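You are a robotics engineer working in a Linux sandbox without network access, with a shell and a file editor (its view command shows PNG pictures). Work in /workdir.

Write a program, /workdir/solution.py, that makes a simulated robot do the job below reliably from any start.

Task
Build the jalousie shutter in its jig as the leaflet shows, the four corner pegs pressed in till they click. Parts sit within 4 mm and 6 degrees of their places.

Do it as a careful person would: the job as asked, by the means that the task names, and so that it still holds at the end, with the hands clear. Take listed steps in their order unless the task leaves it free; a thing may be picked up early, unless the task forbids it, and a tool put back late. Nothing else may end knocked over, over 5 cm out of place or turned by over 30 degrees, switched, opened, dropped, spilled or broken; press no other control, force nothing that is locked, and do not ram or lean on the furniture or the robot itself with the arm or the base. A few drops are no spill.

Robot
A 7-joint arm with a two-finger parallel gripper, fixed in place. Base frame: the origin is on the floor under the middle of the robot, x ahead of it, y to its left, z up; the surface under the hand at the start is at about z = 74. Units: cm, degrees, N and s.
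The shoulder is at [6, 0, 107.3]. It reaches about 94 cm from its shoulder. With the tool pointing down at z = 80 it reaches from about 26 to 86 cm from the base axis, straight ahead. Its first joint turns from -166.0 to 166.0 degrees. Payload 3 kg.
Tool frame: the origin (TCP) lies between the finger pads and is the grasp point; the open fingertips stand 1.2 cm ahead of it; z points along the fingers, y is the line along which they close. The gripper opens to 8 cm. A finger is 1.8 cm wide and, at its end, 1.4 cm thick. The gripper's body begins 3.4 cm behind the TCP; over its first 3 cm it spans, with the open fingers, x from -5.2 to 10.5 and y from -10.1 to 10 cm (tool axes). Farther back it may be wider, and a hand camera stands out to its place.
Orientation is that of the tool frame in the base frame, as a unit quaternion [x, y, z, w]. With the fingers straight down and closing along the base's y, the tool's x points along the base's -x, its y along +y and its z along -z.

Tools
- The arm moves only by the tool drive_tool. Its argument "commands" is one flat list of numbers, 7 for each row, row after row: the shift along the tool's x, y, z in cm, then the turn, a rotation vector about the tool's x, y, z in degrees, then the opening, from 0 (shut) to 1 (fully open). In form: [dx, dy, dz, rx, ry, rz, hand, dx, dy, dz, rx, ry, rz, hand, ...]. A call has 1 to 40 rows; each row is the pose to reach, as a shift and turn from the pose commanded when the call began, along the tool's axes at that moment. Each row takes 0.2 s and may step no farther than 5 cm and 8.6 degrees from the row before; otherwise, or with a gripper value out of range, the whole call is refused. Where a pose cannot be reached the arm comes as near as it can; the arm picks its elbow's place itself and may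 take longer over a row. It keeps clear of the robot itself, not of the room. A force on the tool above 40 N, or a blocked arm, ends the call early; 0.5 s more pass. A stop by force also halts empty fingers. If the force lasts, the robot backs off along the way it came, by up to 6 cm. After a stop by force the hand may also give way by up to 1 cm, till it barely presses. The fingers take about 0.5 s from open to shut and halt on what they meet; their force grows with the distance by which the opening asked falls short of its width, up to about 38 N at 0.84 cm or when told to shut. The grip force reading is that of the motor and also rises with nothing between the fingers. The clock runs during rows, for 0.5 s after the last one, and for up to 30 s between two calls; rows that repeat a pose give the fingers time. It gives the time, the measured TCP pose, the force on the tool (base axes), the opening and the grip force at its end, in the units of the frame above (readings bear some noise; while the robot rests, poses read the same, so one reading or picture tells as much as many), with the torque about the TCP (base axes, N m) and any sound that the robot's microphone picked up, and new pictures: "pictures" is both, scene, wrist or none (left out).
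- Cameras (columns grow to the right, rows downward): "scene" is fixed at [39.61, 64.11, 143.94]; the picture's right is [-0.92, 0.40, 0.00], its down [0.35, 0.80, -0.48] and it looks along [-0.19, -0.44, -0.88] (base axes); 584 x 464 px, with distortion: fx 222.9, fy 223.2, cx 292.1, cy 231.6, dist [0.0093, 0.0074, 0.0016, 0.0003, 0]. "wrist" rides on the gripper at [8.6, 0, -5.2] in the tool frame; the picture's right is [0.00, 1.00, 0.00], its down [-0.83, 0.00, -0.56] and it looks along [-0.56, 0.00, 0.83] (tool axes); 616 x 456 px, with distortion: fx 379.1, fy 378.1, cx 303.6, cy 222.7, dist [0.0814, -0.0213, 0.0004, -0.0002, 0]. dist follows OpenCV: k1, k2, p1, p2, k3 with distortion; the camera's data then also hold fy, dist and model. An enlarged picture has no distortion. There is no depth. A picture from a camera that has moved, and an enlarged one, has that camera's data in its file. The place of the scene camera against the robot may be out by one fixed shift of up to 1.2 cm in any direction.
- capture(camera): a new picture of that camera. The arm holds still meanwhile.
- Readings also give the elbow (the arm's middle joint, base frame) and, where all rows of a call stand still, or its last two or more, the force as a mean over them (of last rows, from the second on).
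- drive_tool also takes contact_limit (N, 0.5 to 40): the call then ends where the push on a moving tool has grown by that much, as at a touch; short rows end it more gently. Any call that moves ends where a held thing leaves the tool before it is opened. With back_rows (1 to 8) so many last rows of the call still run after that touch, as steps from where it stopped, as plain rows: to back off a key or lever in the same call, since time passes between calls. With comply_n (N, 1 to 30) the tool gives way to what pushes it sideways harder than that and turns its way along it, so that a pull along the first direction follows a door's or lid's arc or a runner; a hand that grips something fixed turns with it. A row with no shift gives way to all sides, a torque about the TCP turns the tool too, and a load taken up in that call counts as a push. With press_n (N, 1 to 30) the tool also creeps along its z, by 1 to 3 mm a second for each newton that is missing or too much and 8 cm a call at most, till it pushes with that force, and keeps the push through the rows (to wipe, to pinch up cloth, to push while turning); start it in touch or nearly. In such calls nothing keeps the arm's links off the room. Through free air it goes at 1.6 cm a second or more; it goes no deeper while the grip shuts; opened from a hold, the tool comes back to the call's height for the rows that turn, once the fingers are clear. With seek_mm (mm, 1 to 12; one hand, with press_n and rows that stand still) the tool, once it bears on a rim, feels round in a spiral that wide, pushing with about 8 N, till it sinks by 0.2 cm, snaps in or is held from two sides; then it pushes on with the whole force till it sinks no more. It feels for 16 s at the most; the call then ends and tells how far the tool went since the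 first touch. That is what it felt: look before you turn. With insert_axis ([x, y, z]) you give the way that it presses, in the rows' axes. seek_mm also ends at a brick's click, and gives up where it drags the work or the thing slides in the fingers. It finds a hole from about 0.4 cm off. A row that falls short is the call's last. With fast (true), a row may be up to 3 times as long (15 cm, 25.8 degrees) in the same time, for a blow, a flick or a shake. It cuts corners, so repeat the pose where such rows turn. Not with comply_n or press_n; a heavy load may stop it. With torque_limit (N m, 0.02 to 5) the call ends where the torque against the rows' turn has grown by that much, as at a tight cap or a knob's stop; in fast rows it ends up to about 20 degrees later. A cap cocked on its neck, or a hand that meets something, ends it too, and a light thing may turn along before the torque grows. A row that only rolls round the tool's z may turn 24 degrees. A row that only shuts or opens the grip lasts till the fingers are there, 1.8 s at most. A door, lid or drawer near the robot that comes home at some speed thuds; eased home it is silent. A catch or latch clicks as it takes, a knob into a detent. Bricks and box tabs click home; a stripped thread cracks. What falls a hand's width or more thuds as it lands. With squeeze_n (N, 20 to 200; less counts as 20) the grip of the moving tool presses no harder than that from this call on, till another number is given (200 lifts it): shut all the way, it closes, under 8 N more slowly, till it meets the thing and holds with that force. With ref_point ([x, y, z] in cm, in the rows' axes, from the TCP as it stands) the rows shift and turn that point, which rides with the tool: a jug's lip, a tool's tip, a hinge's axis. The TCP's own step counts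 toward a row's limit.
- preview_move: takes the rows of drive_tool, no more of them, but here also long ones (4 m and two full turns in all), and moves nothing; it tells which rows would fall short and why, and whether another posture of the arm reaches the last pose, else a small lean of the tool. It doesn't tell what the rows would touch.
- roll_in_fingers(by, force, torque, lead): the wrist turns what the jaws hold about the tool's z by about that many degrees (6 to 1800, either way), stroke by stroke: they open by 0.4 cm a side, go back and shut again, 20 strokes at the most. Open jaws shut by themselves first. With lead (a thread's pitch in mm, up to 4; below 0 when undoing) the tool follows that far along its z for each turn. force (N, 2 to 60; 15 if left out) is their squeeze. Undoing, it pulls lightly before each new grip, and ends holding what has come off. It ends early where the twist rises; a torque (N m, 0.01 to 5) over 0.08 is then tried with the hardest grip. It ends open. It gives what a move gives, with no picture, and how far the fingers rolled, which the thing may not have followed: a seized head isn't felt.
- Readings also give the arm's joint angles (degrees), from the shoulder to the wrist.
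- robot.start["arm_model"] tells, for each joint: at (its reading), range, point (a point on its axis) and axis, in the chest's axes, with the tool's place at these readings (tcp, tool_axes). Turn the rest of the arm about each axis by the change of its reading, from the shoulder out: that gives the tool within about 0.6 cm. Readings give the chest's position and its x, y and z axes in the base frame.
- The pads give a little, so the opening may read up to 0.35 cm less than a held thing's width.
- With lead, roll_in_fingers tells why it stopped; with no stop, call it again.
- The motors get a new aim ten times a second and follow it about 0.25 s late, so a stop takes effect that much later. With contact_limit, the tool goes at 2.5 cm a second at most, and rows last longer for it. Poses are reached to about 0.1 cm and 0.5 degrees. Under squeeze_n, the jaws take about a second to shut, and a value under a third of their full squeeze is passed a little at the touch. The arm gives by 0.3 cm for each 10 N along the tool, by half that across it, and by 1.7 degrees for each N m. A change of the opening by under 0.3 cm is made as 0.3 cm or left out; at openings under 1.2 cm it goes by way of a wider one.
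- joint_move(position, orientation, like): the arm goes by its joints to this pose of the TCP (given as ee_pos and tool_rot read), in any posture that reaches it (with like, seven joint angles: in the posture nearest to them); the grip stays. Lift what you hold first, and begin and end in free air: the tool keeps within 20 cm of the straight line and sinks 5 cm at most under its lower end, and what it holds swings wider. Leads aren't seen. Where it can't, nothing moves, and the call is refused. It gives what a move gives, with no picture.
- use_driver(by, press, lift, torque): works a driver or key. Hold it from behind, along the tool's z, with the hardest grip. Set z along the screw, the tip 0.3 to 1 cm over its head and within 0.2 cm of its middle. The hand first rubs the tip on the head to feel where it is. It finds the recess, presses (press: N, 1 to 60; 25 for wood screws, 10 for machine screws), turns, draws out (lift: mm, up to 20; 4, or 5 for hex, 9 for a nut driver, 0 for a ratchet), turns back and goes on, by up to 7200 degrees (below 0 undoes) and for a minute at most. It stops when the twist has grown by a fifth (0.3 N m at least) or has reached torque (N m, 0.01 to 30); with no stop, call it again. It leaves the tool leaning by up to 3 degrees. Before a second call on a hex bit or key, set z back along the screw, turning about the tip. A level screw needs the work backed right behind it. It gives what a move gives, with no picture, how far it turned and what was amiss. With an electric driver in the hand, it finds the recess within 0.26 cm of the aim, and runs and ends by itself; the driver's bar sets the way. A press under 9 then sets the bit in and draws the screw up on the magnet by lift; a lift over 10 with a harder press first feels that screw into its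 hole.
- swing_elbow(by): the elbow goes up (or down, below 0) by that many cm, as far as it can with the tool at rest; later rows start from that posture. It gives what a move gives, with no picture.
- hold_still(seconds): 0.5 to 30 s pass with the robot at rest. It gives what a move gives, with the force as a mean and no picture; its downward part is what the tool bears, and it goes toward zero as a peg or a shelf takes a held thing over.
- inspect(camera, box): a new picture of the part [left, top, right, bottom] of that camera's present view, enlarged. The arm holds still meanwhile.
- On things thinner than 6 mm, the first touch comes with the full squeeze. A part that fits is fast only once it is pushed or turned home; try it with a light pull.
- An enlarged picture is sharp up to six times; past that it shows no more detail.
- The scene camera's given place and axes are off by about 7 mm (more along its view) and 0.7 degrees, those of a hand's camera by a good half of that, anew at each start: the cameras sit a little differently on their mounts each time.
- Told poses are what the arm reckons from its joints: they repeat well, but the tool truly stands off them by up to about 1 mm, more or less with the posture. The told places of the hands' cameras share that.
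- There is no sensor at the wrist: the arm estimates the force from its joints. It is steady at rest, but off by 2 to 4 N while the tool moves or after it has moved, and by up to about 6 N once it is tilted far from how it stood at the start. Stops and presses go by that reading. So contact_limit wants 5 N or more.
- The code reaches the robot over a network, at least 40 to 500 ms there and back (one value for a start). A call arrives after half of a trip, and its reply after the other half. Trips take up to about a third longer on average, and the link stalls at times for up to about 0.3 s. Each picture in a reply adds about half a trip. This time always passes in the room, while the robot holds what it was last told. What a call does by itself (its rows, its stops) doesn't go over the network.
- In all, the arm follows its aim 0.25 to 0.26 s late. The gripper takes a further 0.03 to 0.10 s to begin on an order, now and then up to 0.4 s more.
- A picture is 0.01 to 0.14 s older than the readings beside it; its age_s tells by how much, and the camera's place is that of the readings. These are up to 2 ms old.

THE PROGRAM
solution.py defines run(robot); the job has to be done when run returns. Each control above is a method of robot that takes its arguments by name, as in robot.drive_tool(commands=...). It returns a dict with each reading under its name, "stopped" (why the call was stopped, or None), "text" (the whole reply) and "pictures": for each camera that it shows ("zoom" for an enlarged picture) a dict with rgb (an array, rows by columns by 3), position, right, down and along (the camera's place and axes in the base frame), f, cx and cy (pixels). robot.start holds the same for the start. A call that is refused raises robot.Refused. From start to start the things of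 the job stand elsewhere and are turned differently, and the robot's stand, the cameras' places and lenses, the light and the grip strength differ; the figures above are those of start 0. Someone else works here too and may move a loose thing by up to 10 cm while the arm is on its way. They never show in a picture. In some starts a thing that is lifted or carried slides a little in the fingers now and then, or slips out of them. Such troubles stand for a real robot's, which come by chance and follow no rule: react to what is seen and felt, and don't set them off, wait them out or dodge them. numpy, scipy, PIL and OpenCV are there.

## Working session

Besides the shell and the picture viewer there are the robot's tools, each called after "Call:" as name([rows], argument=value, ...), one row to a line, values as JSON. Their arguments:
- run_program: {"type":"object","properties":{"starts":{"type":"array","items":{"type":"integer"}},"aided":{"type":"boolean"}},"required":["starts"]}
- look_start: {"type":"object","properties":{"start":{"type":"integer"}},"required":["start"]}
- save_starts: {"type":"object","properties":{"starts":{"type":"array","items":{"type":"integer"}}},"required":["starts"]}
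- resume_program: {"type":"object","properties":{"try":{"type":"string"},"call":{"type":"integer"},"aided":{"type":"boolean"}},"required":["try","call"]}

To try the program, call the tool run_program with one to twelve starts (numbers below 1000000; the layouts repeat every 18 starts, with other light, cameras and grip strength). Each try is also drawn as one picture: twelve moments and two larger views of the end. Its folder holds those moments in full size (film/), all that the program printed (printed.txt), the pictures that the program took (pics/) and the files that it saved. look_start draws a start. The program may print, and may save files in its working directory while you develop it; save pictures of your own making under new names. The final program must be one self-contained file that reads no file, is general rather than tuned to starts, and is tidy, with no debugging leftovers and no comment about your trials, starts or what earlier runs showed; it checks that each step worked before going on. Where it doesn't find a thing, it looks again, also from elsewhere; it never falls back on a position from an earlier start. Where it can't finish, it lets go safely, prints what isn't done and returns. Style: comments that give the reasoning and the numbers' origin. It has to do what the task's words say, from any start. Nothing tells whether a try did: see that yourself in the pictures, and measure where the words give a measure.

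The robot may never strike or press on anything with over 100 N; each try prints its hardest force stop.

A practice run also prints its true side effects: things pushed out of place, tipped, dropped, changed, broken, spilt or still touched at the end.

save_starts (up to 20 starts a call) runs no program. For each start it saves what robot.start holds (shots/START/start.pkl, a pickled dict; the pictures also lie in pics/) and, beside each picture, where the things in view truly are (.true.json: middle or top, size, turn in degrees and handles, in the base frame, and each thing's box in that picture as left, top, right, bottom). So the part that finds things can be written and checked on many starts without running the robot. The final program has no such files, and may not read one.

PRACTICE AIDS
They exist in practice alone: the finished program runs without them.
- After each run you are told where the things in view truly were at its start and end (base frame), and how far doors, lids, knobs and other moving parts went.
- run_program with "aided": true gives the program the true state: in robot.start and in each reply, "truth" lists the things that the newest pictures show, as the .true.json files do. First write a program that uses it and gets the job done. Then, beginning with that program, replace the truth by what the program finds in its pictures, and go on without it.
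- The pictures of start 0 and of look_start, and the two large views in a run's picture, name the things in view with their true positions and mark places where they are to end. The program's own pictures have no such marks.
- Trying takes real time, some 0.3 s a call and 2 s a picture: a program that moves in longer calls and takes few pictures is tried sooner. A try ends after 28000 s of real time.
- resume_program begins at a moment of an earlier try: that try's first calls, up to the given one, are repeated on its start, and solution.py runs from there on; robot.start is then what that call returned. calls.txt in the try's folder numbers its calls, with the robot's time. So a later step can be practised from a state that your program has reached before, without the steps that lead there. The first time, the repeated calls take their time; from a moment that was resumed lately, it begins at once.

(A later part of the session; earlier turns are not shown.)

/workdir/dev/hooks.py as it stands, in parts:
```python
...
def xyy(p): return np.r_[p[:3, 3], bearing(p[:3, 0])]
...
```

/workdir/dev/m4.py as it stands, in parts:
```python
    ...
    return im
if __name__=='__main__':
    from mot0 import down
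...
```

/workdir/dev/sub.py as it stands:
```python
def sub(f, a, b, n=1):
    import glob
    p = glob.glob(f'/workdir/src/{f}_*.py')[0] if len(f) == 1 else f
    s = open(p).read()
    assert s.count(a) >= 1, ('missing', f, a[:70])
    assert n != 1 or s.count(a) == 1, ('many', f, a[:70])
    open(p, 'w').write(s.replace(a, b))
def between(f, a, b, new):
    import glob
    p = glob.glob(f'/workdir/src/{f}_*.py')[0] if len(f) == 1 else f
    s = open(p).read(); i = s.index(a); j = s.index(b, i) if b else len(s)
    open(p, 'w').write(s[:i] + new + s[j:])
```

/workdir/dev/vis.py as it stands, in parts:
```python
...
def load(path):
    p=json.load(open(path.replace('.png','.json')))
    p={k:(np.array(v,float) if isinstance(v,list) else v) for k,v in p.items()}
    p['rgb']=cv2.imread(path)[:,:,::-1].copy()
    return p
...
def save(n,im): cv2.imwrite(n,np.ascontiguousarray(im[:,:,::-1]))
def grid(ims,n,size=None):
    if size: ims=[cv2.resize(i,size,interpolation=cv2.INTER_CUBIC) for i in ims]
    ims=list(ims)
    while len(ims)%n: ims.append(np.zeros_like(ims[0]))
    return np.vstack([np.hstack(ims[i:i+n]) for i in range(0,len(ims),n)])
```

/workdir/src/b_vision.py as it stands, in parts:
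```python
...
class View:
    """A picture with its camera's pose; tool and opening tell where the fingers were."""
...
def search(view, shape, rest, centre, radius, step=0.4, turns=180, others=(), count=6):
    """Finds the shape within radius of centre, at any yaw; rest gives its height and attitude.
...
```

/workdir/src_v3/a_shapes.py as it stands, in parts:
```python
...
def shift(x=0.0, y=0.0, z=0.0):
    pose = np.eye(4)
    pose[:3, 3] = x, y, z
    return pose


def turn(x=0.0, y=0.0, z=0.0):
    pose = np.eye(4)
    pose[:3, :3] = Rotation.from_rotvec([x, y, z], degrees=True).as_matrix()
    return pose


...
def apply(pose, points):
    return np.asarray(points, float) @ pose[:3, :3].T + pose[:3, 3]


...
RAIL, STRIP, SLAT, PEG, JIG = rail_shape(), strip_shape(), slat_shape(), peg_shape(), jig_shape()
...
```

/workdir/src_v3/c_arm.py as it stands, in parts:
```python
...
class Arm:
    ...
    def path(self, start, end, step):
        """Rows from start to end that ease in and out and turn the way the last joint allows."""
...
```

Call:
run_program(starts=[6,7,8,9,10,11])

```text
start 6: the program ran to its end; ended at 907 s after 302 calls; force stops 0; side effects: none; picture: runs/023_start6/film.png
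truly, at the start (base frame, cm): short blue rail middle [53.0, 18.2, 75.9], turned 54.0 degrees; slotted blue stile middle [28.5, 75.1, 75.9], turned 44.0 degrees; dark blue cover strip middle [11.4, 77.1, 74.5], turned 46.0 degrees; short blue rail middle [58.6, 29.5, 75.9], turned 14.0 degrees; slotted blue stile middle [20.0, 75.4, 75.9], turned 47.0 degrees; dark blue cover strip middle [7.4, 84.2, 74.5], turned 48.0 degrees; white slat middle [68.1, 46.3, 76.7], turned -52.0 degrees; white slat middle [69.5, 44.4, 76.7], turned -52.0 degrees; white slat middle [71.0, 42.5, 76.7], turned -52.0 degrees; white slat middle [72.5, 40.6, 76.7], turned -52.0 degrees; white slat middle [73.9, 38.7, 76.7], turned -52.0 degrees; white slat middle [75.4, 36.8, 76.7], turned -52.0 degrees; white slat middle [76.9, 34.9, 76.7], turned -52.0 degrees; white slat middle [78.3, 33.0, 76.7], turned -52.0 degrees; white slat middle [79.8, 31.1, 76.7], turned -52.0 degrees; corner peg middle [35.3, 42.2, 77.3], turned -49.0 degrees
truly, at the end (base frame, cm): short blue rail middle [51.8, 44.3, 76.8], turned 135.0 degrees; slotted blue stile middle [34.9, 49.1, 76.8], turned -45.0 degrees; dark blue cover strip middle [47.1, 61.3, 79.2], turned 135.0 degrees; short blue rail middle [30.2, 66.0, 76.8], turned -45.0 degrees; slotted blue stile middle [47.1, 61.3, 76.8], turned -45.0 degrees; dark blue cover strip middle [35.0, 49.1, 79.2], turned 135.0 degrees; white slat middle [33.3, 62.8, 76.9], turned -45.0 degrees; white slat middle [35.3, 61.0, 76.9], turned -45.0 degrees; white slat middle [37.2, 59.1, 76.9], turned -45.0 degrees; white slat middle [39.1, 57.2, 76.9], turned -45.0 degrees; white slat middle [41.0, 55.2, 76.9], turned -45.0 degrees; white slat middle [42.8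, 53.2, 76.9], turned -45.0 degrees; white slat middle [44.8, 51.4, 76.9], turned -45.0 degrees; white slat middle [46.7, 49.5, 76.9], turned -45.0 degrees; white slat middle [48.6, 47.6, 76.9], turned -45.0 degrees; corner peg middle [36.3, 72.1, 78.1], turned -89.0 degrees
spot 0.39
spot 0.18
spot 0.25
spot 0.22
spot 0.2
spot 0.16
spot 0.19
spot 0.19
spot 0.44
Looking again, as the fingers did not get round the peg.
MISHAP t 705.1 pic 158 at [ 13.04 -13.85   7.49  -4.17]
Looking again, as the fingers did not get round the peg.
MISHAP t 724.7 pic 160 at [ 13.04 -13.85   7.57  -4.17]
Looking again, as the fingers did not get round the peg.
MISHAP t 744.3 pic 162 at [ 13.09 -13.84   7.43  -4.02]
Looking again, as the fingers did not get round the peg.
MISHAP t 764.1 pic 164 at [ 13.04 -13.9    7.4   -4.27]
Looking again, as the fingers did not get round the peg.
MISHAP t 783.8 pic 166 at [ 13.07 -13.88   7.28  -4.17]
Looking again, as the fingers did not get round the peg.
MISHAP t 803.6 pic 168 at [ 13.01 -13.91   7.44  -4.27]
Looking again, as the fingers did not get round the peg.
MISHAP t 823.2 pic 170 at [ 12.99 -13.9    7.49  -4.27]
Looking again, as the fingers did not get round the peg.
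MISHAP t 842.9 pic 172 at [ 13.02 -13.86   7.45  -3.91]
Looking again, as the fingers did not get round the peg.
MISHAP t 862.6 pic 174 at [ 13.02 -13.87   7.38  -4.02]
Looking again, as the fingers did not get round the peg.
MISHAP t 882.4 pic 176 at [ 13.02 -13.84   7.48  -4.02]
Looking again, as the fingers did not get round the peg.
MISHAP t 902.2 pic 178 at [ 13.02 -13.85   7.35  -4.12]
Giving up, as the tries for the pegs are used up.
last [0.94, 0.9, 0.95, 0.66, 0.99, 0.98, 0.96, 0.98, 0.98, 0.98, 0.99, 0.91, 0.88, 0.91, 1.0, 0.0, 0.0]
Not done: 2 peg(s) not fitted.
end 907.0 46

start 7: the program ran to its end; ended at 682 s after 253 calls; force stops 0; side effects: none; picture: runs/023_start7/film.png
truly, at the start (base frame, cm): short blue rail middle [48.9, 22.9, 75.9], turned 43.0 degrees; slotted blue stile middle [24.6, 69.3, 75.9], turned 40.0 degrees; dark blue cover strip middle [14.3, 79.1, 74.5], turned 45.0 degrees; short blue rail middle [60.9, 24.8, 75.9], turned 50.0 degrees; slotted blue stile middle [15.7, 73.1, 75.9], turned 47.0 degrees; dark blue cover strip middle [8.5, 82.0, 74.5], turned 47.0 degrees; white slat middle [64.8, 44.6, 76.7], turned -58.0 degrees; white slat middle [66.0, 42.6, 76.7], turned -58.0 degrees; white slat middle [67.3, 40.5, 76.7], turned -58.0 degrees; white slat middle [68.6, 38.5, 76.7], turned -58.0 degrees; white slat middle [69.9, 36.5, 76.7], turned -58.0 degrees; white slat middle [71.1, 34.4, 76.7], turned -58.0 degrees; white slat middle [72.4, 32.4, 76.7], turned -58.0 degrees; white slat middle [73.7, 30.4, 76.7], turned -58.0 degrees; white slat middle [75.0, 28.3, 76.7], turned -58.0 degrees; corner peg middle [21.3, 49.3, 77.3], turned -33.0 degrees
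truly, at the end (base frame, cm): short blue rail middle [30.2, 66.0, 76.8], turned -45.0 degrees; slotted blue stile middle [34.9, 49.1, 76.8], turned -45.0 degrees; dark blue cover strip middle [47.1, 61.3, 79.2], turned 135.0 degrees; short blue rail middle [51.8, 44.4, 76.8], turned -45.0 degrees; slotted blue stile middle [47.1, 61.3, 76.8], turned -45.0 degrees; dark blue cover strip middle [35.0, 49.1, 79.2], turned 135.0 degrees; white slat middle [33.3, 62.8, 76.9], turned -45.0 degrees; white slat middle [35.3, 61.0, 76.9], turned -45.0 degrees; white slat middle [37.2, 59.0, 76.9], turned -45.0 degrees; white slat middle [39.1, 57.1, 76.9], turned -45.0 degrees; white slat middle [41.0, 55.2, 76.9], turned -45.0 degrees; white slat middle [43.0, 53.4, 76.9], turned -45.0 degrees; white slat middle [44.8, 51.4, 76.9], turned -45.0 degrees; white slat middle [46.7, 49.4, 76.9], turned -45.0 degrees; white slat middle [48.6, 47.6, 76.9], turned -45.0 degrees; corner peg middle [45.8, 38.3, 78.1], turned -90.0 degrees
short [-0.01  0.02  0.   -0.13  0.58  0.11] [3.0, 2.0, 0.2] [-7.97 -0.03 -0.28  7.83 -0.01 -0.42]
slid [-0.01  0.02 -0.16  0.01  0.72  0.07] 0.88 0.96
slid [-0.    0.03 -0.08 -0.02 -5.2   0.05] 0.84 0.96
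slid [-0.03  0.01 -0.18  0.02 -0.03 -0.01] 0.89 0.99
last [0.96, 0.9, 0.99, 0.9, 1.0, 0.98, 0.99, 0.98, 0.98, 0.98, 0.98, 0.94, 0.98, 0.97, 0.99, 0.86, 0.86, 0.96, 0.92]
The shutter is built and its four pegs are home.
end 682.3 38

start 8: the program ran to its end; ended at 729 s after 260 calls; force stops 0; side effects: none; picture: runs/023_start8/film.png
truly, at the start (base frame, cm): short blue rail middle [49.5, 18.8, 75.9], turned 48.0 degrees; slotted blue stile middle [26.4, 72.3, 75.9], turned 39.0 degrees; dark blue cover strip middle [16.8, 82.2, 74.5], turned 44.0 degrees; short blue rail middle [61.6, 21.7, 75.9], turned 46.0 degrees; slotted blue stile middle [16.4, 74.0, 75.9], turned 44.0 degrees; dark blue cover strip middle [8.3, 82.6, 74.5], turned 46.0 degrees; white slat middle [60.6, 43.7, 76.7], turned -44.0 degrees; white slat middle [62.3, 42.0, 76.7], turned -44.0 degrees; white slat middle [64.1, 40.3, 76.7], turned -44.0 degrees; white slat middle [65.8, 38.7, 76.7], turned -44.0 degrees; white slat middle [67.5, 37.0, 76.7], turned -44.0 degrees; white slat middle [69.2, 35.3, 76.7], turned -44.0 degrees; white slat middle [70.9, 33.6, 76.7], turned -44.0 degrees; white slat middle [72.6, 32.0, 76.7], turned -44.0 degrees; white slat middle [74.4, 30.3, 76.7], turned -44.0 degrees; corner peg middle [17.6, 51.0, 77.3], turned -39.0 degrees
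truly, at the end (base frame, cm): short blue rail middle [30.2, 66.0, 76.8], turned -45.0 degrees; slotted blue stile middle [34.9, 49.1, 76.8], turned -45.0 degrees; dark blue cover strip middle [47.1, 61.3, 79.2], turned 135.0 degrees; short blue rail middle [51.8, 44.4, 76.8], turned -45.0 degrees; slotted blue stile middle [47.1, 61.3, 76.8], turned -45.0 degrees; dark blue cover strip middle [35.0, 49.1, 79.2], turned 135.0 degrees; white slat middle [33.3, 62.9, 76.9], turned -45.0 degrees; white slat middle [35.2, 60.9, 76.9], turned -45.0 degrees; white slat middle [37.1, 59.0, 76.9], turned -45.0 degrees; white slat middle [39.0, 57.1, 76.9], turned -45.0 degrees; white slat middle [40.9, 55.2, 76.9], turned -45.0 degrees; white slat middle [42.9, 53.3, 76.9], turned -45.0 degrees; white slat middle [44.8, 51.4, 76.9], turned -45.0 degrees; white slat middle [46.7, 49.5, 76.9], turned -45.0 degrees; white slat middle [48.6, 47.5, 76.9], turned -45.0 degrees; corner peg middle [45.8, 38.3, 78.1], turned -94.0 degrees
spot 0.4
spot 0.18
spot 0.2
spot 0.19
spot 0.47
slid [-0.    0.01  0.19  0.03  0.01  0.  ] 0.53 0.9
last [0.97, 0.79, 0.93, 0.87, 0.98, 0.98, 0.98, 0.98, 0.98, 0.98, 0.99, 0.99, 0.98, 0.97, 0.99, 0.0, 0.0, 1.0, 0.96]
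The shutter is built and its four pegs are home.
end 729.2 39

start 9: the program ran to its end; ended at 723 s after 260 calls; force stops 0; side effects: none; picture: runs/023_start9/film.png
truly, at the start (base frame, cm): short blue rail middle [43.3, 26.2, 75.9], turned 59.0 degrees; slotted blue stile middle [23.1, 70.9, 75.9], turned 47.0 degrees; dark blue cover strip middle [11.7, 76.9, 74.5], turned 46.0 degrees; short blue rail middle [62.1, 22.3, 75.9], turned 35.0 degrees; slotted blue stile middle [15.5, 72.4, 75.9], turned 48.0 degrees; dark blue cover strip middle [7.1, 81.2, 74.5], turned 39.0 degrees; white slat middle [62.7, 46.5, 76.7], turned -32.0 degrees; white slat middle [64.7, 45.3, 76.7], turned -32.0 degrees; white slat middle [66.8, 44.0, 76.7], turned -32.0 degrees; white slat middle [68.8, 42.7, 76.7], turned -32.0 degrees; white slat middle [70.9, 41.5, 76.7], turned -32.0 degrees; white slat middle [72.9, 40.2, 76.7], turned -32.0 degrees; white slat middle [74.9, 39.0, 76.7], turned -32.0 degrees; white slat middle [77.0, 37.7, 76.7], turned -32.0 degrees; white slat middle [79.0, 36.4, 76.7], turned -32.0 degrees; corner peg middle [24.4, 44.4, 77.3], turned -20.0 degrees
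truly, at the end (base frame, cm): short blue rail middle [51.9, 44.4, 76.8], turned -45.0 degrees; slotted blue stile middle [35.0, 49.1, 76.8], turned -45.0 degrees; dark blue cover strip middle [47.1, 61.3, 79.2], turned 135.0 degrees; short blue rail middle [30.2, 66.0, 76.8], turned -45.0 degrees; slotted blue stile middle [47.1, 61.3, 76.8], turned -45.0 degrees; dark blue cover strip middle [35.0, 49.1, 79.2], turned 135.0 degrees; white slat middle [33.4, 62.9, 76.9], turned -45.0 degrees; white slat middle [35.3, 60.9, 76.9], turned -45.0 degrees; white slat middle [37.2, 59.0, 76.9], turned -45.0 degrees; white slat middle [39.1, 57.1, 76.9], turned -45.0 degrees; white slat middle [41.0, 55.2, 76.9], turned -45.0 degrees; white slat middle [42.9, 53.3, 76.9], turned -45.0 degrees; white slat middle [44.9, 51.4, 76.9], turned -45.0 degrees; white slat middle [46.8, 49.5, 76.9], turned -45.0 degrees; white slat middle [48.8, 47.7, 76.9], turned -45.0 degrees; corner peg middle [45.8, 38.3, 78.1], turned -90.0 degrees
slid [-0.02 -0.01 -0.07 -0.01  0.08  0.04] 0.85 0.97
down True [-0.04  0.04 -0.14 -0.    0.52  0.2 ] [0.5, 0.7, -0.2] [-0.04, -0.29, 0.08]
last [1.0, 0.99, 1.0, 0.91, 0.98, 1.0, 0.98, 0.98, 0.98, 0.99, 0.98, 1.0, 0.99, 0.98, 1.0, 0.94, 0.77, 1.0, 0.88]
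The shutter is built and its four pegs are home.
end 722.9 40

start 10: the program ran to its end; ended at 713 s after 264 calls; force stops 0; side effects: none; picture: runs/023_start10/film.png
truly, at the start (base frame, cm): short blue rail middle [45.7, 25.9, 75.9], turned 41.0 degrees; slotted blue stile middle [24.9, 69.6, 75.9], turned 48.0 degrees; dark blue cover strip middle [14.9, 79.3, 74.5], turned 42.0 degrees; short blue rail middle [56.6, 24.8, 75.9], turned 43.0 degrees; slotted blue stile middle [18.3, 72.0, 75.9], turned 42.0 degrees; dark blue cover strip middle [4.3, 83.9, 74.5], turned 54.0 degrees; white slat middle [61.6, 36.3, 76.7], turned -30.0 degrees; white slat middle [63.6, 35.1, 76.7], turned -30.0 degrees; white slat middle [65.7, 33.9, 76.7], turned -30.0 degrees; white slat middle [67.8, 32.7, 76.7], turned -30.0 degrees; white slat middle [69.9, 31.5, 76.7], turned -30.0 degrees; white slat middle [72.0, 30.3, 76.7], turned -30.0 degrees; white slat middle [74.0, 29.1, 76.7], turned -30.0 degrees; white slat middle [76.1, 27.9, 76.7], turned -30.0 degrees; white slat middle [78.2, 26.7, 76.7], turned -30.0 degrees; corner peg middle [22.1, 48.5, 77.3], turned -44.0 degrees
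truly, at the end (base frame, cm): short blue rail middle [30.2, 66.0, 76.8], turned -45.0 degrees; slotted blue stile middle [34.9, 49.1, 76.8], turned -45.0 degrees; dark blue cover strip middle [47.1, 61.4, 79.2], turned 135.0 degrees; short blue rail middle [51.8, 44.4, 76.8], turned -45.0 degrees; slotted blue stile middle [47.0, 61.3, 76.8], turned -45.0 degrees; dark blue cover strip middle [35.0, 49.1, 79.2], turned 135.0 degrees; white slat middle [33.4, 62.9, 76.9], turned -45.0 degrees; white slat middle [35.3, 61.0, 76.9], turned -45.0 degrees; white slat middle [37.2, 59.1, 76.9], turned -45.0 degrees; white slat middle [39.1, 57.2, 76.9], turned -45.0 degrees; white slat middle [41.0, 55.3, 76.9], turned -45.0 degrees; white slat middle [42.9, 53.3, 76.9], turned -45.0 degrees; white slat middle [44.8, 51.4, 76.9], turned -45.0 degrees; white slat middle [46.7, 49.5, 76.9], turned -45.0 degrees; white slat middle [48.6, 47.6, 76.9], turned -45.0 degrees; corner peg middle [45.8, 38.3, 78.1], turned -90.0 degrees
Looking again, as a rail slipped out of the fingers.
MISHAP t 98.1 pic 15 at [ 31.2   -9.72  10.28 -15.42]
slid [-0.01 -0.01 -0.05  0.03  0.19  0.03] 0.87 0.94
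slid [-0.03  0.01  0.03  0.   -1.67 -0.12] 0.88 0.97
peg check [ 0.    0.02  0.08 -0.   -0.    0.  ] 0.65 True
last [0.96, 0.95, 0.98, 0.55, 0.98, 0.98, 0.97, 0.98, 0.98, 0.94, 0.85, 0.84, 0.69, 0.84, 0.99, 0.0, 0.0, 0.92, 1.0]
The shutter is built and its four pegs are home.
end 713.1 40

start 11: the program ran to its end; ended at 803 s after 260 calls; force stops 0; side effects: none; picture: runs/023_start11/film.png
truly, at the start (base frame, cm): short blue rail middle [51.9, 16.2, 75.9], turned 41.0 degrees; slotted blue stile middle [20.7, 68.0, 75.9], turned 50.0 degrees; dark blue cover strip middle [11.5, 77.2, 74.5], turned 45.0 degrees; short blue rail middle [57.5, 19.3, 75.9], turned 42.0 degrees; slotted blue stile middle [18.8, 76.2, 75.9], turned 47.0 degrees; dark blue cover strip middle [5.1, 82.2, 74.5], turned 41.0 degrees; white slat middle [65.8, 41.7, 76.7], turned -68.0 degrees; white slat middle [66.7, 39.5, 76.7], turned -68.0 degrees; white slat middle [67.6, 37.3, 76.7], turned -68.0 degrees; white slat middle [68.5, 35.1, 76.7], turned -68.0 degrees; white slat middle [69.4, 32.9, 76.7], turned -68.0 degrees; white slat middle [70.3, 30.6, 76.7], turned -68.0 degrees; white slat middle [71.2, 28.4, 76.7], turned -68.0 degrees; white slat middle [72.1, 26.2, 76.7], turned -68.0 degrees; white slat middle [73.1, 24.0, 76.7], turned -68.0 degrees; corner peg middle [16.1, 51.0, 77.3], turned -28.0 degrees
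truly, at the end (base frame, cm): short blue rail middle [51.7, 44.4, 76.8], turned -45.0 degrees; slotted blue stile middle [34.9, 49.1, 76.8], turned -45.0 degrees; dark blue cover strip middle [47.0, 61.3, 79.2], turned 135.0 degrees; short blue rail middle [30.1, 66.0, 76.8], turned -45.0 degrees; slotted blue stile middle [47.0, 61.3, 76.8], turned -45.0 degrees; dark blue cover strip middle [34.9, 49.1, 79.2], turned 135.0 degrees; white slat middle [33.3, 62.9, 76.9], turned -45.0 degrees; white slat middle [35.2, 61.0, 76.9], turned -45.0 degrees; white slat middle [37.1, 59.0, 76.9], turned -45.0 degrees; white slat middle [39.0, 57.1, 76.9], turned -45.0 degrees; white slat middle [40.9, 55.2, 76.9], turned -45.0 degrees; white slat middle [42.8, 53.3, 76.9], turned -45.0 degrees; white slat middle [44.8, 51.4, 76.9], turned -45.0 degrees; white slat middle [46.7, 49.5, 76.9], turned -45.0 degrees; white slat middle [48.6, 47.6, 76.9], turned -45.0 degrees; corner peg middle [45.7, 38.3, 78.1], turned -90.0 degrees
Looking again, as a rail slipped out of the fingers.
MISHAP t 102.8 pic 14 at [ 37.75 -20.12   8.17  -3.93]
slid [-0.03 -0.02 -0.    0.12  0.35 -0.1 ] 0.9 0.98
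last [0.99, 0.93, 0.99, 0.84, 0.98, 0.98, 0.98, 0.99, 1.0, 1.0, 1.0, 0.99, 0.95, 1.0, 1.0, 0.0, 0.0, 1.0, 0.81]
The shutter is built and its four pegs are home.
end 802.4 39
```

```bash
cd /workdir && grep -n "=== step 17" runs/023_start6/log.txt | head -2; awk '/=== step 17/{c++} c==1' runs/023_start6/log.txt | cut -c1-260 | head -30; ls runs/023_start6 | grep -E "o15[5-9]|o16[0-1]"; head -50 runs/023_start6/log.txt | cut -c1-200
```

```text
695:=== step 17 peg 693.3 state 17
710:=== step 17 peg 711.1 state 18
=== step 17 peg 693.3 state 17
plan peg 3.6 grasp [0.  0.  0.8] lean [ 0. -0.  0.] (0.8, 0.55)
  t=697.5 [40.52 36.13 82.  ] miss [ 0.01 -0.01  0.02  0.01 -0.25  0.07] F [-0.3, 0.0, -0.5] op 1.88 0.0 j [ 24  20  20 137 -17  25 -72] {'pictures': 'wrist'}  
track block [ 0.01 -0.02  0.01 -0.    0.   -0.04] 0.88
track peg [ 0.04  0.   -0.01 -0.    0.   -0.03] 0.73
  [ o158_close ]
  t=699.5 [40.48 36.21 81.37] miss [ 0.04  0.   -0.01 -0.1   0.05 -0.02] F [-1.1, -1.5, 0.4] op 1.88 0.2 j [ 24  22  20 136 -17  24 -72] {}  
  t=702.2 [40.54 36.21 78.57] miss [ 0.    0.05  0.49 -0.1   0.05 -0.12] F [-3.3, -0.4, 2.0] op 1.85 0.0 j [ 26  26  17 135 -21  21 -70] {'contact_limit': 6.0} stopped in row 9: the force on the tool changed by as much as was asked; the commanded pose now lies
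  t=703.3 [40.53 36.21 78.57] miss [ 0.01 -0.01  0.   -0.    0.    0.  ] F [-3.2, -0.5, 1.9] op 1.85 0.0 j [ 26  26  17 135 -21  21 -70] {}  
  t=705.1 [40.49 36.2  82.44] miss [ 0.02 -0.04 -0.03  0.05  0.1   0.1 ] F [0.5, 0.8, -1.3] op 1.88 0.1 j [ 23  20  21 137 -16  25 -73] {}  
MISHAP t 705.1 pic 158 at [ 13.04 -13.85   7.49  -4.17]
  t=709.9 [ 38.14  36.52 110.  ] miss [-0.    0.05 -0.02  0.23 -0.02  0.11] F [-1.7, -0.6, -3.6] op 7.98 0.0 j [ 26   4  23 106   0  94   4] {'pictures': 'wrist'}  
  t=711.1 [ 38.14  36.52 109.99] miss [ 0.02 -0.01 -0.01  0.07  0.01  0.01] F [-1.7, -0.5, -3.6] op 7.98 0.1 j [ 26   4  23 106   0  94   4] {'swing': 1}  ['out of reach, approached as far as the arm can: row 1']
search block [(0.8, [11.2, -13.7, -1.0, 175.9]), (0.65, [11.2, -13.7, -1.0, -4.1])]
  [ o159_survey ]
o155_held.jpg
o155_held.pkl
o156_hover.jpg
o156_hover.pkl
o157_peg.jpg
o157_peg.pkl
o158_close.jpg
o158_close.pkl
o159_survey.jpg
o159_survey.pkl
o160_close.jpg
o160_close.pkl
o161_survey.jpg
o161_survey.pkl
  t=3.6 [ 41.5   55.66 102.18] miss [ 0.02  0.    0.02  0.12  0.18 -0.2 ] F [-1.5, -0.3, -0.3] op 8.01 0.1 j [ 58  42  -4  61   7 101  10] {'pictures': 'wrist'}  
spot 0.39
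spot 0.18
  t=5.6 [ 37.41  59.7  102.16] miss [-0.03  0.02 -0.03  0.22 -0.01  0.12] F [-0.5, 0.6, -1.2] op 8.01 0.0 j [ 61  46  -2  54   8 104  16] {'pictures': 'wrist'}  
spot 0.25
spot 0.22
  t=10.2 [ 33.89  29.2  106.77] miss [ 0.01 -0.05 -0.04  0.36  0.01  0.09] F [-0.5, 1.3, 0.9] op 8.01 0.0 j [ 58 -26 -11 145  -5  60  86] {'pictures': 'wrist'}  
  t=17.5 [ 47.03  49.72 102.4 ] miss [-0.01  0.01 -0.12  0.35 -0.17 -0.09] F [0.3, 1.3, 0.2] op 8.01 0.0 j [ 65  22 -10  96 -20  69 -57] {}  
  t=19.3 [ 48.    51.31 102.13] miss [-0.01 -0.03 -0.05  0.    0.01 -0.03] F [-0.9, -0.7, -1.7] op 8.01 0.0 j [ 64  26  -8  91 -22  70 -69] {'pictures': 'wrist'}  
spot 0.2
spot 0.16
  t=24.6 [ 42.94  50.15 102.24] miss [-0.01  0.06  0.07  0.14 -0.07  0.21] F [-1.3, 0.9, -0.1] op 8.01 0.2 j [ 62  32 -15  78  14  95  12] {'pictures': 'wrist'}  
spot 0.19
spot 0.19
  t=26.6 [ 41.47  55.6  102.18] miss [-0.04  0.05 -0.01  0.   -0.11 -0.24] F [-0.9, -2.0, 0.7] op 8.01 0.1 j [ 63  42 -12  61  11 102   8] {'pictures': 'wrist'}  
spot 0.44
  t=30.2 [ 60.83  32.95 107.63] miss [-0.01 -0.05 -0.03 -0.16 -0.05 -0.12] F [-2.1, 1.1, -1.1] op 8.01 0.0 j [ 44  38 -20  62   9 107  -8] {'pictures': 'wrist'}  
  t=31.4 [ 60.82  32.96 107.63] miss [ 0.01 -0.02 -0.01 -0.07  0.08 -0.04] F [-2.1, 1.0, -1.0] op 8.01 0.0 j [ 44  38 -20  62   9 107  -8] {'swing': 1}  ['out of reach, approached as far as the arm ca
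  t=35.2 [26.69 41.42 94.68] miss [ 0.04 -0.08  0.12  0.11  0.05 -0.07] F [0.4, -0.6, 0.0] op 8.01 0.1 j [ 63  -7   0 153 -14  21  31] {'pictures': 'wrist'}  
  t=37.7 [38.26 52.4  98.6 ] miss [ 0.07  0.03  0.04  0.14 -0.21  0.12] F [-2.2, -0.6, -1.4] op 8.01 0.0 j [ 66  17  -8 110   3  54  42] {'pictures': 'wrist'}  
  t=42.7 [38.18 52.43 98.64] miss [ 0.02  0.01  0.08 -0.1   0.06 -0.19] F [-0.9, 0.2, 1.0] op 8.01 0.0 j [ 54  16   5 110  -2  54 -54] {'pictures': 'wrist'}  
  t=47.6 [38.08 52.42 98.56] miss [ 0.08  0.07 -0.   -0.01 -0.36 -0.19] F [0.7, 0.1, 0.2] op 8.01 0.0 j [  44   17   16  110   -6   54 -151] {'pictures': 'wrist'}  
  t=51.2 [ 22.02  77.1  109.74] miss [-0.02 -0.01  0.12 -0.13  0.15 -0.16] F [0.5, -1.0, 1.5] op 8.01 0.0 j [  69   34   16   73  -29   56 -130] {'pictures': 'wrist'}  
calib [-0.01  0.02  0.39  0.   -0.02  0.97 -0.15 -0.01 -0.6   0.07  0.25 -0.29] [0.01 0.02 0.02 0.02 0.02 0.03] [0.91, 0.78, 0.73, 0.88, 0.93, 0.88, 0.83]
mount [-0.15 -0.01 -0.6   0.07  0.25 -0.29] jig [ 41.06  55.21  74.95 -45.01]
search rack [(0.95, [34.9, 11.7, -0.9, 82.6]), (0.88, [32.5, 12.0, -0.9, 82.6]), (0.79, [39.7, 11.1, -0.9, 82.5]), (0.55, [35.0, 12.4, -0.9, 82.6])]
search block [(0.88, [11.1, -13.7, -1.0, 175.7]), (0.62, [7.1, -13.4, -1.0, 175.7])]
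search rail [(0.97, [30.6, -5.7, 0.9, 149.3]), (0.96, [34.7, -17.7, 0.9, -171.3])]
search stile []
search cover strip []
  [ o001_survey ]
search stile [(1.0, [-29.1, -0.6, 0.9, 92.1]), (0.91, [-22.9, 5.2, 0.9, 88.7]), (0.58, [-22.9, 8.5, 0.9, 88.7]), (0.52, [-35.9, -3.6, 0.9, 91.0])]
rough [ 1.7  26.45  1.14  1.31]
rough [23.95  0.76  1.49  0.98]
search cover strip [(1.0, [-22.4, 3.9, -0.5, 88.7]), (1.0, [-29.1, -0.3, -0.5, 92.1]), (1.0, [-29.1, -2.0, -0.5, 92.5]), (0.98, [-44.4, -3.3, -0.5, 93.4]), (0.94, [-22.4, 6.3, -0.5, 88.7]), (0.83, [-3
  [ o002_survey ]
track block [-0.06  0.02  0.01 -0.    0.   -0.07] 0.83
track stile [-0.    0.    0.    0.   -0.    0.09] 0.97
  [ o003_survey ]
track block [ 0.02  0.    0.02 -0.    0.    0.01] 0.88
  [ o004_survey ]
=== step 0 rail 51.2 state 0
plan rail 1.7 grasp [-2.5  0.   1.1] lean [ 0. -0.  0.] (np.float64(3.4), 0.5)
  t=64.2 [59.27 27.06 81.98] miss [-0.03 -0.03  0.01  0.16  0.02  0.06] F [-0.5, -0.1, 1.0] op 4.4 0.0 j [ 34  31  -7 116   7  33 -82] {'pictures': 'wrist'}  
track rail [ 0.02  0.05  0.02 -0.   -0.    0.  ] 0.91
  [ o005_close ]
  t=66.2 [59.24 27.09 81.46] miss [-0.02 -0.01  0.08  0.25 -0.05 -0.2 ] F [-1.2, -0.2, -1.4] op 4.4 0.0 j [ 34  31  -7 116   7  33 -82] {}  
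  t=69.6 [59.23 27.12 77.05] miss [ 0.01 -0.01  0.05  0.25 -0.05 -0.27] F [-0.7, 0.7, 2.5] op 4.4 0.1 j [ 34  37  -7 115   9  29 -83] {'contact_limit': 6.0}  
  t=70.9 [59.22 27.12 77.04] miss [ 0.01 -0.02  0.03  0.02 -0.06  0.29] F [0.1, 0.9, 2.8] op 3.39 25.1 j [ 34  37  -7 115   8  29 -83] {}  
  t=73.7 [59.17 27.13 85.12] miss [ 0.03 -0.07 -0.06  0.01 -0.04  0.21] F [0.1, 1.3, -3.5] op 3.39 25.3 j [ 35  27  -8 117   6  37 -81] {'pictures': 'wrist'}  
```

```bash
cd /workdir && cat dev/g.py; ls runs/023_start6/pics | head -40
```

```text
import sys,glob; sys.path.insert(0,'/workdir/dev')
from vis import *
# usage: g.py cols width RUN[:start]/id-or-glob ...   (RUN sticks)
n=int(sys.argv[1]); w=int(sys.argv[2]); ims=[]
for a in sys.argv[3:]:
    if '@' in a:
        r,a=a.split('@'); r,_,s=r.partition(':'); d=glob.glob(f'/workdir/runs/{r}_start{s or "*"}')[0]
    fs=sorted(glob.glob(f'{d}/o{int(a):03d}_*.jpg')) if a.isdigit() else sorted(glob.glob(f'{d}/{a}'))
    for f in fs:
        im=cv2.resize(cv2.imread(f)[:,:,::-1],(w,w*456//616),interpolation=cv2.INTER_AREA)
        cv2.putText(im,d.split('/')[-1]+' '+f.split('/')[-1],(4,14),0,0.45,(255,255,0),1); ims.append(im)
save('/workdir/v/a.png',grid(ims,n))
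000_scene.json
000_scene.png
000_wrist.json
000_wrist.png
001_wrist.json
001_wrist.png
002_wrist.json
002_wrist.png
004_wrist.json
004_wrist.png
005_scene.json
005_scene.png
008_wrist.json
008_wrist.png
009_wrist.json
009_wrist.png
011_wrist.json
011_wrist.png
012_wrist.json
012_wrist.png
015_wrist.json
015_wrist.png
017_wrist.json
017_wrist.png
018_wrist.json
018_wrist.png
020_wrist.json
020_wrist.png
021_wrist.json
021_wrist.png
023_wrist.json
023_wrist.png
029_wrist.json
029_wrist.png
030_wrist.json
030_wrist.png
032_wrist.json
032_wrist.png
033_wrist.json
033_wrist.png
```

```bash
cd /workdir && python3 dev/g.py 2 800 023:6@158 159 pics/001_wrist.png pics/012_wrist.png && sed -n 640,695p runs/023_start6/log.txt | cut -c1-230 | grep -E "plan|contact_limit|step"
```

```text
  t=648.0 [36.31 72.21 84.49] miss [ 0.16  0.03  2.34 -0.09 -0.18  0.05] F [0.0, 0.0, -0.3] op 0.0 17.8 j [ 55  59  19  63 -17  57 -16] {'contact_limit': 6} stopped in row 8: the force on the tool changed by as much as was asked; 
=== step 16 peg 655.4 state 16
plan peg 2.9 grasp [0.  0.  0.8] lean [ 0. -0.  0.] (0.8, 0.8)
  t=664.6 [37.85 39.16 78.06] miss [ 0.   -0.04 -0.01 -0.2  -0.16 -0.06] F [-1.8, -1.2, 0.5] op 2.38 0.1 j [ 33  27  15 134 -20  20 -66] {'contact_limit': 6.0}  
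  t=679.5 [57.89 50.56 81.31] miss [ 0.01  0.02  0.23  0.17  0.08 -0.06] F [-1.2, -1.9, 5.2] op 0.73 24.8 j [ 37  50   9  82  -9  48 -41] {'contact_limit': 10}  
  t=687.5 [57.9  50.61 84.24] miss [ 0.04  0.03  2.11  0.07 -0.13 -0.07] F [-1.4, 0.5, -0.7] op 0.0 17.6 j [ 37  47  10  82  -9  51 -41] {'contact_limit': 6} stopped in row 9: the force on the tool changed by as much as was asked;
=== step 17 peg 693.3 state 17
```

View /workdir/v/a.png

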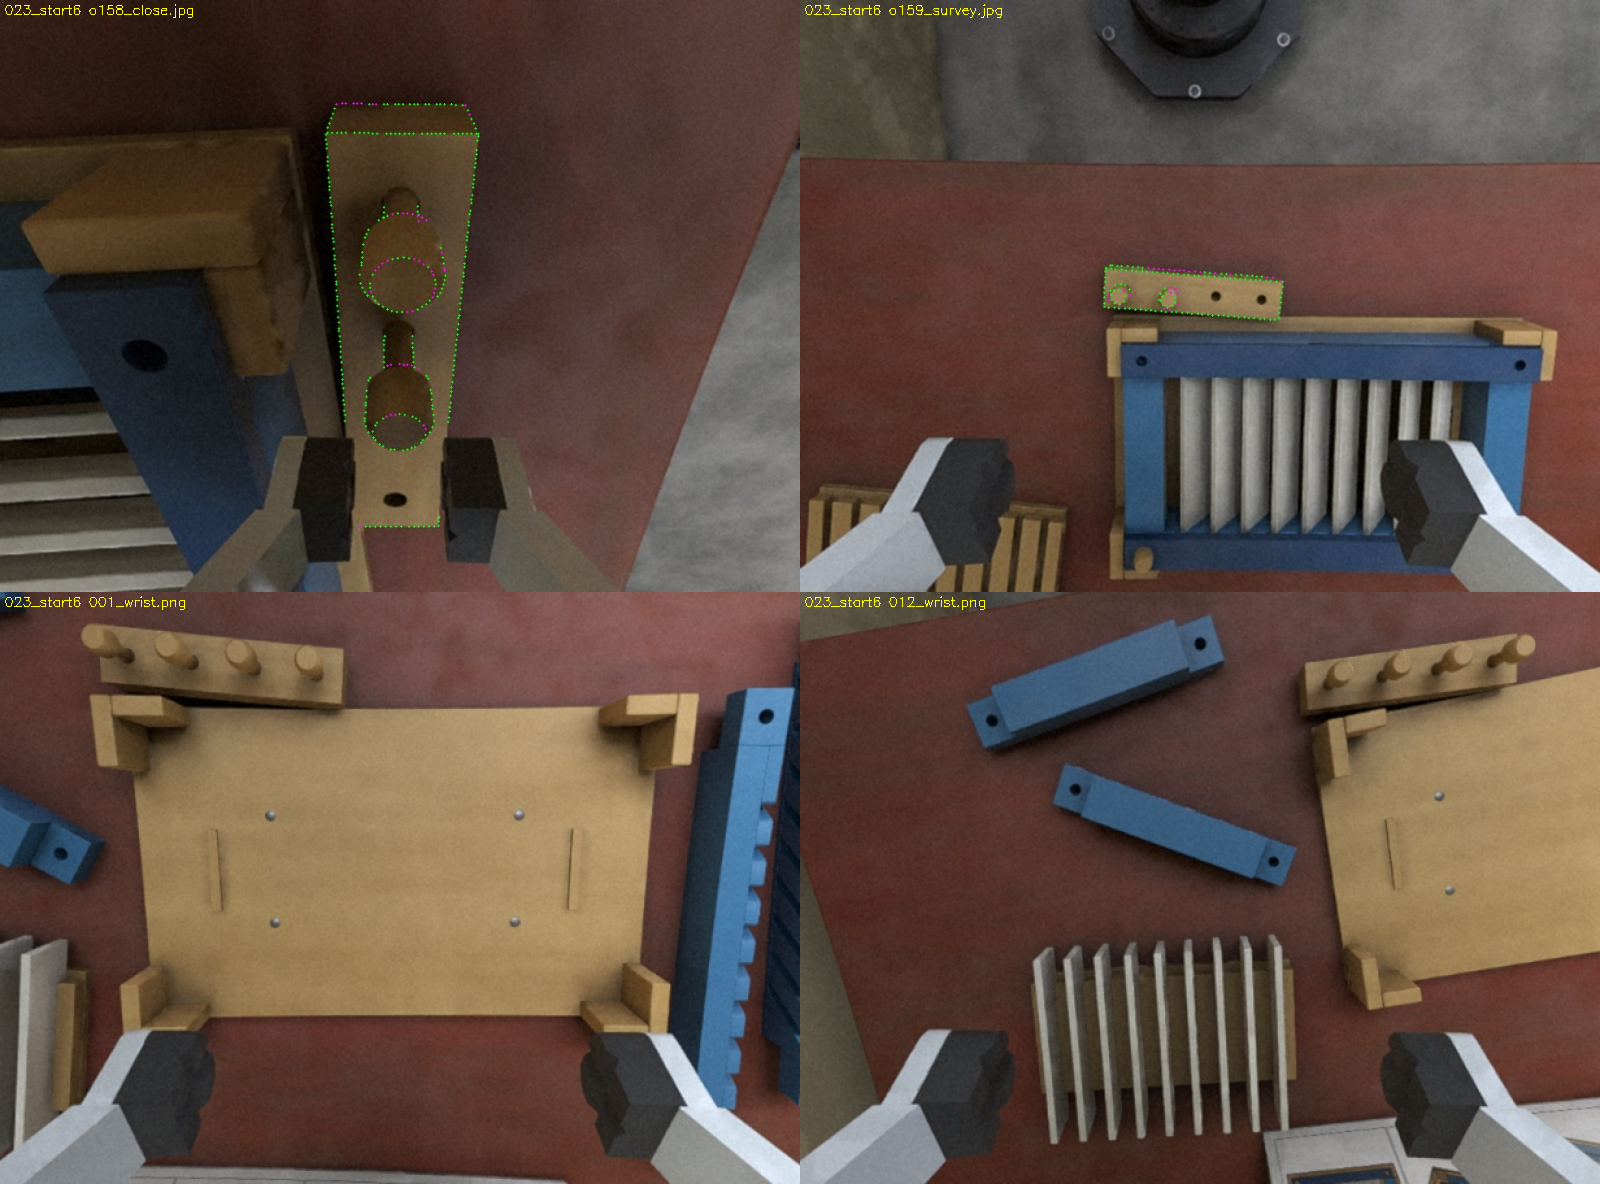

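```bash
cd /workdir && ls shots shots/0 shots/0/pics | head -50; python3 - <<'E'
import json,glob
d=json.load(open(glob.glob('/workdir/shots/6/pics/*scene*.true.json')[0]))
print(json.dumps(d)[:2500])
E
cat dev/lib.py
```

```text
shots:
0
1
10
11
12
13
14
15
16
17
2
3
4
5
6
7
8
9

shots/0:
pics
start.pkl

shots/0/pics:
000_scene.json
000_scene.png
000_scene.true.json
000_wrist.json
000_wrist.png
000_wrist.true.json
{"time_s": 0.0, "things": [{"name": "short blue rail", "centre": [53.0, 18.2, 75.9], "size": [3.4, 20.0, 3.8], "yaw": 54.0, "tilt": 0, "foot_top_z": [74.0, 77.8], "box": [141, 270, 211, 323]}, {"name": "slotted blue stile", "centre": [28.5, 75.1, 75.9], "size": [34.0, 2.8, 3.8], "yaw": 44.0, "tilt": 0, "foot_top_z": [74.0, 77.8], "box": [354, 220, 428, 334]}, {"name": "dark blue cover strip", "centre": [11.4, 77.1, 74.5], "size": [34.0, 2.8, 1.0], "yaw": 46.0, "tilt": 0, "foot_top_z": [74.0, 75.0], "box": [369, 177, 441, 274]}, {"name": "short blue rail", "centre": [58.6, 29.5, 75.9], "size": [3.4, 20.0, 3.8], "yaw": 14.0, "tilt": 0, "foot_top_z": [74.0, 77.8], "box": [167, 318, 242, 338]}, {"name": "slotted blue stile", "centre": [20.0, 75.4, 75.9], "size": [34.0, 2.8, 3.8], "yaw": 47.0, "tilt": 0, "foot_top_z": [74.0, 77.8], "box": [359, 197, 437, 302]}, {"name": "dark blue cover strip", "centre": [7.4, 84.2, 74.5], "size": [34.0, 2.8, 1.0], "yaw": 48.0, "tilt": 0, "foot_top_z": [74.0, 75.0], "box": [392, 173, 469, 267]}, {"name": "white slat", "centre": [68.1, 46.3, 76.7], "size": [0.6, 15.8, 3.8], "yaw": -52.0, "tilt": 0, "foot_top_z": [74.8, 78.6], "box": [236, 353, 259, 427]}, {"name": "white slat", "centre": [69.5, 44.4, 76.7], "size": [0.6, 15.8, 3.8], "yaw": -52.0, "tilt": 0, "foot_top_z": [74.8, 78.6], "box": [228, 357, 251, 430]}, {"name": "white slat",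 "centre": [71.0, 42.5, 76.7], "size": [0.6, 15.8, 3.8], "yaw": -52.0, "tilt": 0, "foot_top_z": [74.8, 78.6], "box": [219, 360, 242, 434]}, {"name": "white slat", "centre": [72.5, 40.6, 76.7], "size": [0.6, 15.8, 3.8], "yaw": -52.0, "tilt": 0, "foot_top_z": [74.8, 78.6], "box": [210, 363, 233, 439]}, {"name": "white slat", "centre": [73.9, 38.7, 76.7], "size": [0.6, 15.8, 3.8], "yaw": -52.0, "tilt": 0, "foot_top_z": [74.8, 78.6], "box": [200, 367, 224, 443]}, {"name": "white slat", "centre": [75.4, 36.8, 76.7], "size": [0.6, 15.8, 3.8], "yaw": -52.0, "tilt": 0, "foot_top_z": [74.8, 78.6], "box": [191, 370, 215, 448]}, {"name": "white slat", "centre": [76.9, 34.9, 76.7], "size": [0.6, 15.8, 3.8], "yaw": -52.0, "tilt": 0, "foot_top_z": [74.8, 78.6], "box": [181, 373, 206, 452]}, {"name": "white slat", "centre": [78.3, 33.0, 76.7], "size": [0.6, 15.8, 3.8], "yaw": -52.0, "tilt": 0, "foot_top_z": [74.8, 78.6], "box": [171, 377, 197, 457]}, {"name": "white slat", "centre": [79.8, 31.1, 76.7], "size": [0.6, 15.8, 3.8], "yaw": -52.0, "tilt": 0, "foot_top_z": [74.8, 78.6], "box": [162, 381, 187, 461]}, {"
import sys, glob, json, pickle, time
sys.path.insert(0,'/workdir/dev')
from vis import load, save, grid
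exec(''.join(open(f).read() for f in sorted(glob.glob('/workdir/src/*.py'))),globals())
np.set_printoptions(precision=2,suppress=True,linewidth=160)
def overlay(view,items,s=1.5,others=()):
    im=cv2.resize(view.rgb,None,fx=s,fy=s,interpolation=cv2.INTER_CUBIC)
    for shape,pose in items:
        e=view.visible(shape,pose,others)
        if not len(e): continue
        _,_,m,f,sc=view.match(e,pose,0.03); good=f&(abs(m)<0.9+0.03*sc)
        for u,g in zip(view.project(apply(pose,e[:,:3]))[0],good):
            u=(u+0.5)*s-0.5; cv2.circle(im,(int(round(u[0])),int(round(u[1]))),1,(0,255,0) if g else (255,0,255),-1)
    return im
def xyy(p): return np.r_[p[:3,3],bearing(p[:3,0])]
def loadv(f):
    d=pickle.load(open(f,'rb')); t=d['told']
    pic=dict(rgb=cv2.imdecode(d['rgb'],1),position=t[:3,3],right=t[:3,0],down=t[:3,1],along=t[:3,2],f=d['focal'][0],fy=d['focal'][1],cx=d['centre'][0],cy=d['centre'][1],dist=d['dist'])
    v=View(pic,inv(t)@d['pose']); v.tool,v.opening=d['tool'],d['opening']; v.things=d['things']; v.name=f
    return v
def dbg(*a,**k): print(*a)
def show(*a): pass
```

```bash
cd /workdir && cat > dev/layouts.py <<'E'
from lib import *
def layout(s):
    th={}
    for f in glob.glob(f'/workdir/shots/{s}/pics/*.true.json'):
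        for t in json.load(open(f))['things']: th[(t['name'],tuple(t['centre']))]=t
    return list(th.values())
if __name__=='__main__':
    print(sorted({t['name'] for s in range(18) for t in layout(s)}))
    ims=[]
    for s in range(18):
        L=layout(s); j=[t for t in L if 'jig' in t['name']][0]
        J=shift(*j['centre'][:2])@turn(z=j['yaw']+(90 if j['size'][0]<j['size'][1] else 0))
        if J[:2,1]@(J[:2,3]-(6,0))<0: J=J@turn(z=180)
        im=np.full((330,520,3),255,np.uint8)
        for t in L:
            P=inv(J)@shift(*t['centre'][:2])@turn(z=t['yaw']); a,b=t['size'][0]/2,t['size'][1]/2
            c=apply(P,[(a,b,0),(a,-b,0),(-a,-b,0),(-a,b,0)])[:,:2]*(4.5,-4.5)+(270,180)
            cv2.polylines(im,[np.int32(c*16)],True,(0,0,200) if 'blue' in t['name'] else (120,70,0),1,cv2.LINE_AA,4)
        cv2.putText(im,f'{s} {j["centre"][:2]}',(4,14),0,0.5,(0,0,0),1); ims.append(im)
    save('/workdir/v/a.png',grid(ims,4))
E
cd dev && python3 layouts.py
```

```text
['corner peg', 'dark blue cover strip', 'short blue rail', 'slotted blue stile', 'white slat']Traceback (most recent call last):
  File "/workdir/dev/layouts.py", line 11, in <module>
    L=layout(s); j=[t for t in L if 'jig' in t['name']][0]
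                   ~~~~~~~~~~~~~~~~~~~~~~~~~~~~~~~~~~~~^^^
IndexError: list index out of range
```

```bash
cd /workdir && python3 - <<'E'
import sys; sys.path.insert(0,'/workdir/dev')
from sub import *
sub('/workdir/dev/layouts.py',"""; j=[t for t in L if 'jig' in t['name']][0]
        J=shift(*j['centre'][:2])@turn(z=j['yaw']+(90 if j['size'][0]<j['size'][1] else 0))""","""
        st=pickle.load(open(f'/workdir/shots/{s}/start.pkl','rb')); q,J=search(View(st['pictures']['scene']),JIG,shift(z=75),(0,0),95,step=1.5,count=3)[0]; j=dict(centre=J[:2,3].round(0).tolist()); print(s,round(q,2),xyy(J))""")
E
cd dev && python3 layouts.py
```

```text
['corner peg', 'dark blue cover strip', 'short blue rail', 'slotted blue stile', 'white slat']
0 0.87 [ 41.22  55.24  75.12 134.39]
1 0.52 [ 41.95  55.85  75.09 135.36]
2 0.87 [ 41.96  55.43  75.13 135.1 ]
3 0.55 [ 38.87  55.44  75.01 134.33]
4 0.87 [69.43 11.1  75.03 89.7 ]
5 0.49 [ 43.23  55.9   75.02 135.23]
6 0.89 [ 41.67  55.83  75.12 134.63]
7 0.69 [ 40.27  55.5   75.14 134.19]
8 0.84 [ 41.86  54.9   74.91 134.93]
9 0.53 [ 41.45  54.48  75.06 134.81]
10 0.89 [ 41.7   56.71  74.98 135.44]
11 0.54 [ 41.91  55.77  75.05 134.71]
12 0.88 [ 40.3   53.94  75.   134.96]
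13 0.84 [ 41.74  56.43  74.96 134.75]
14 0.7 [ 41.77  54.96  75.04 134.76]
15 0.94 [ 41.75  55.    74.96 135.36]
16 0.55 [ 42.38  57.25  75.   135.07]
17 0.35 [ 41.86  54.47  75.01 133.83]
```

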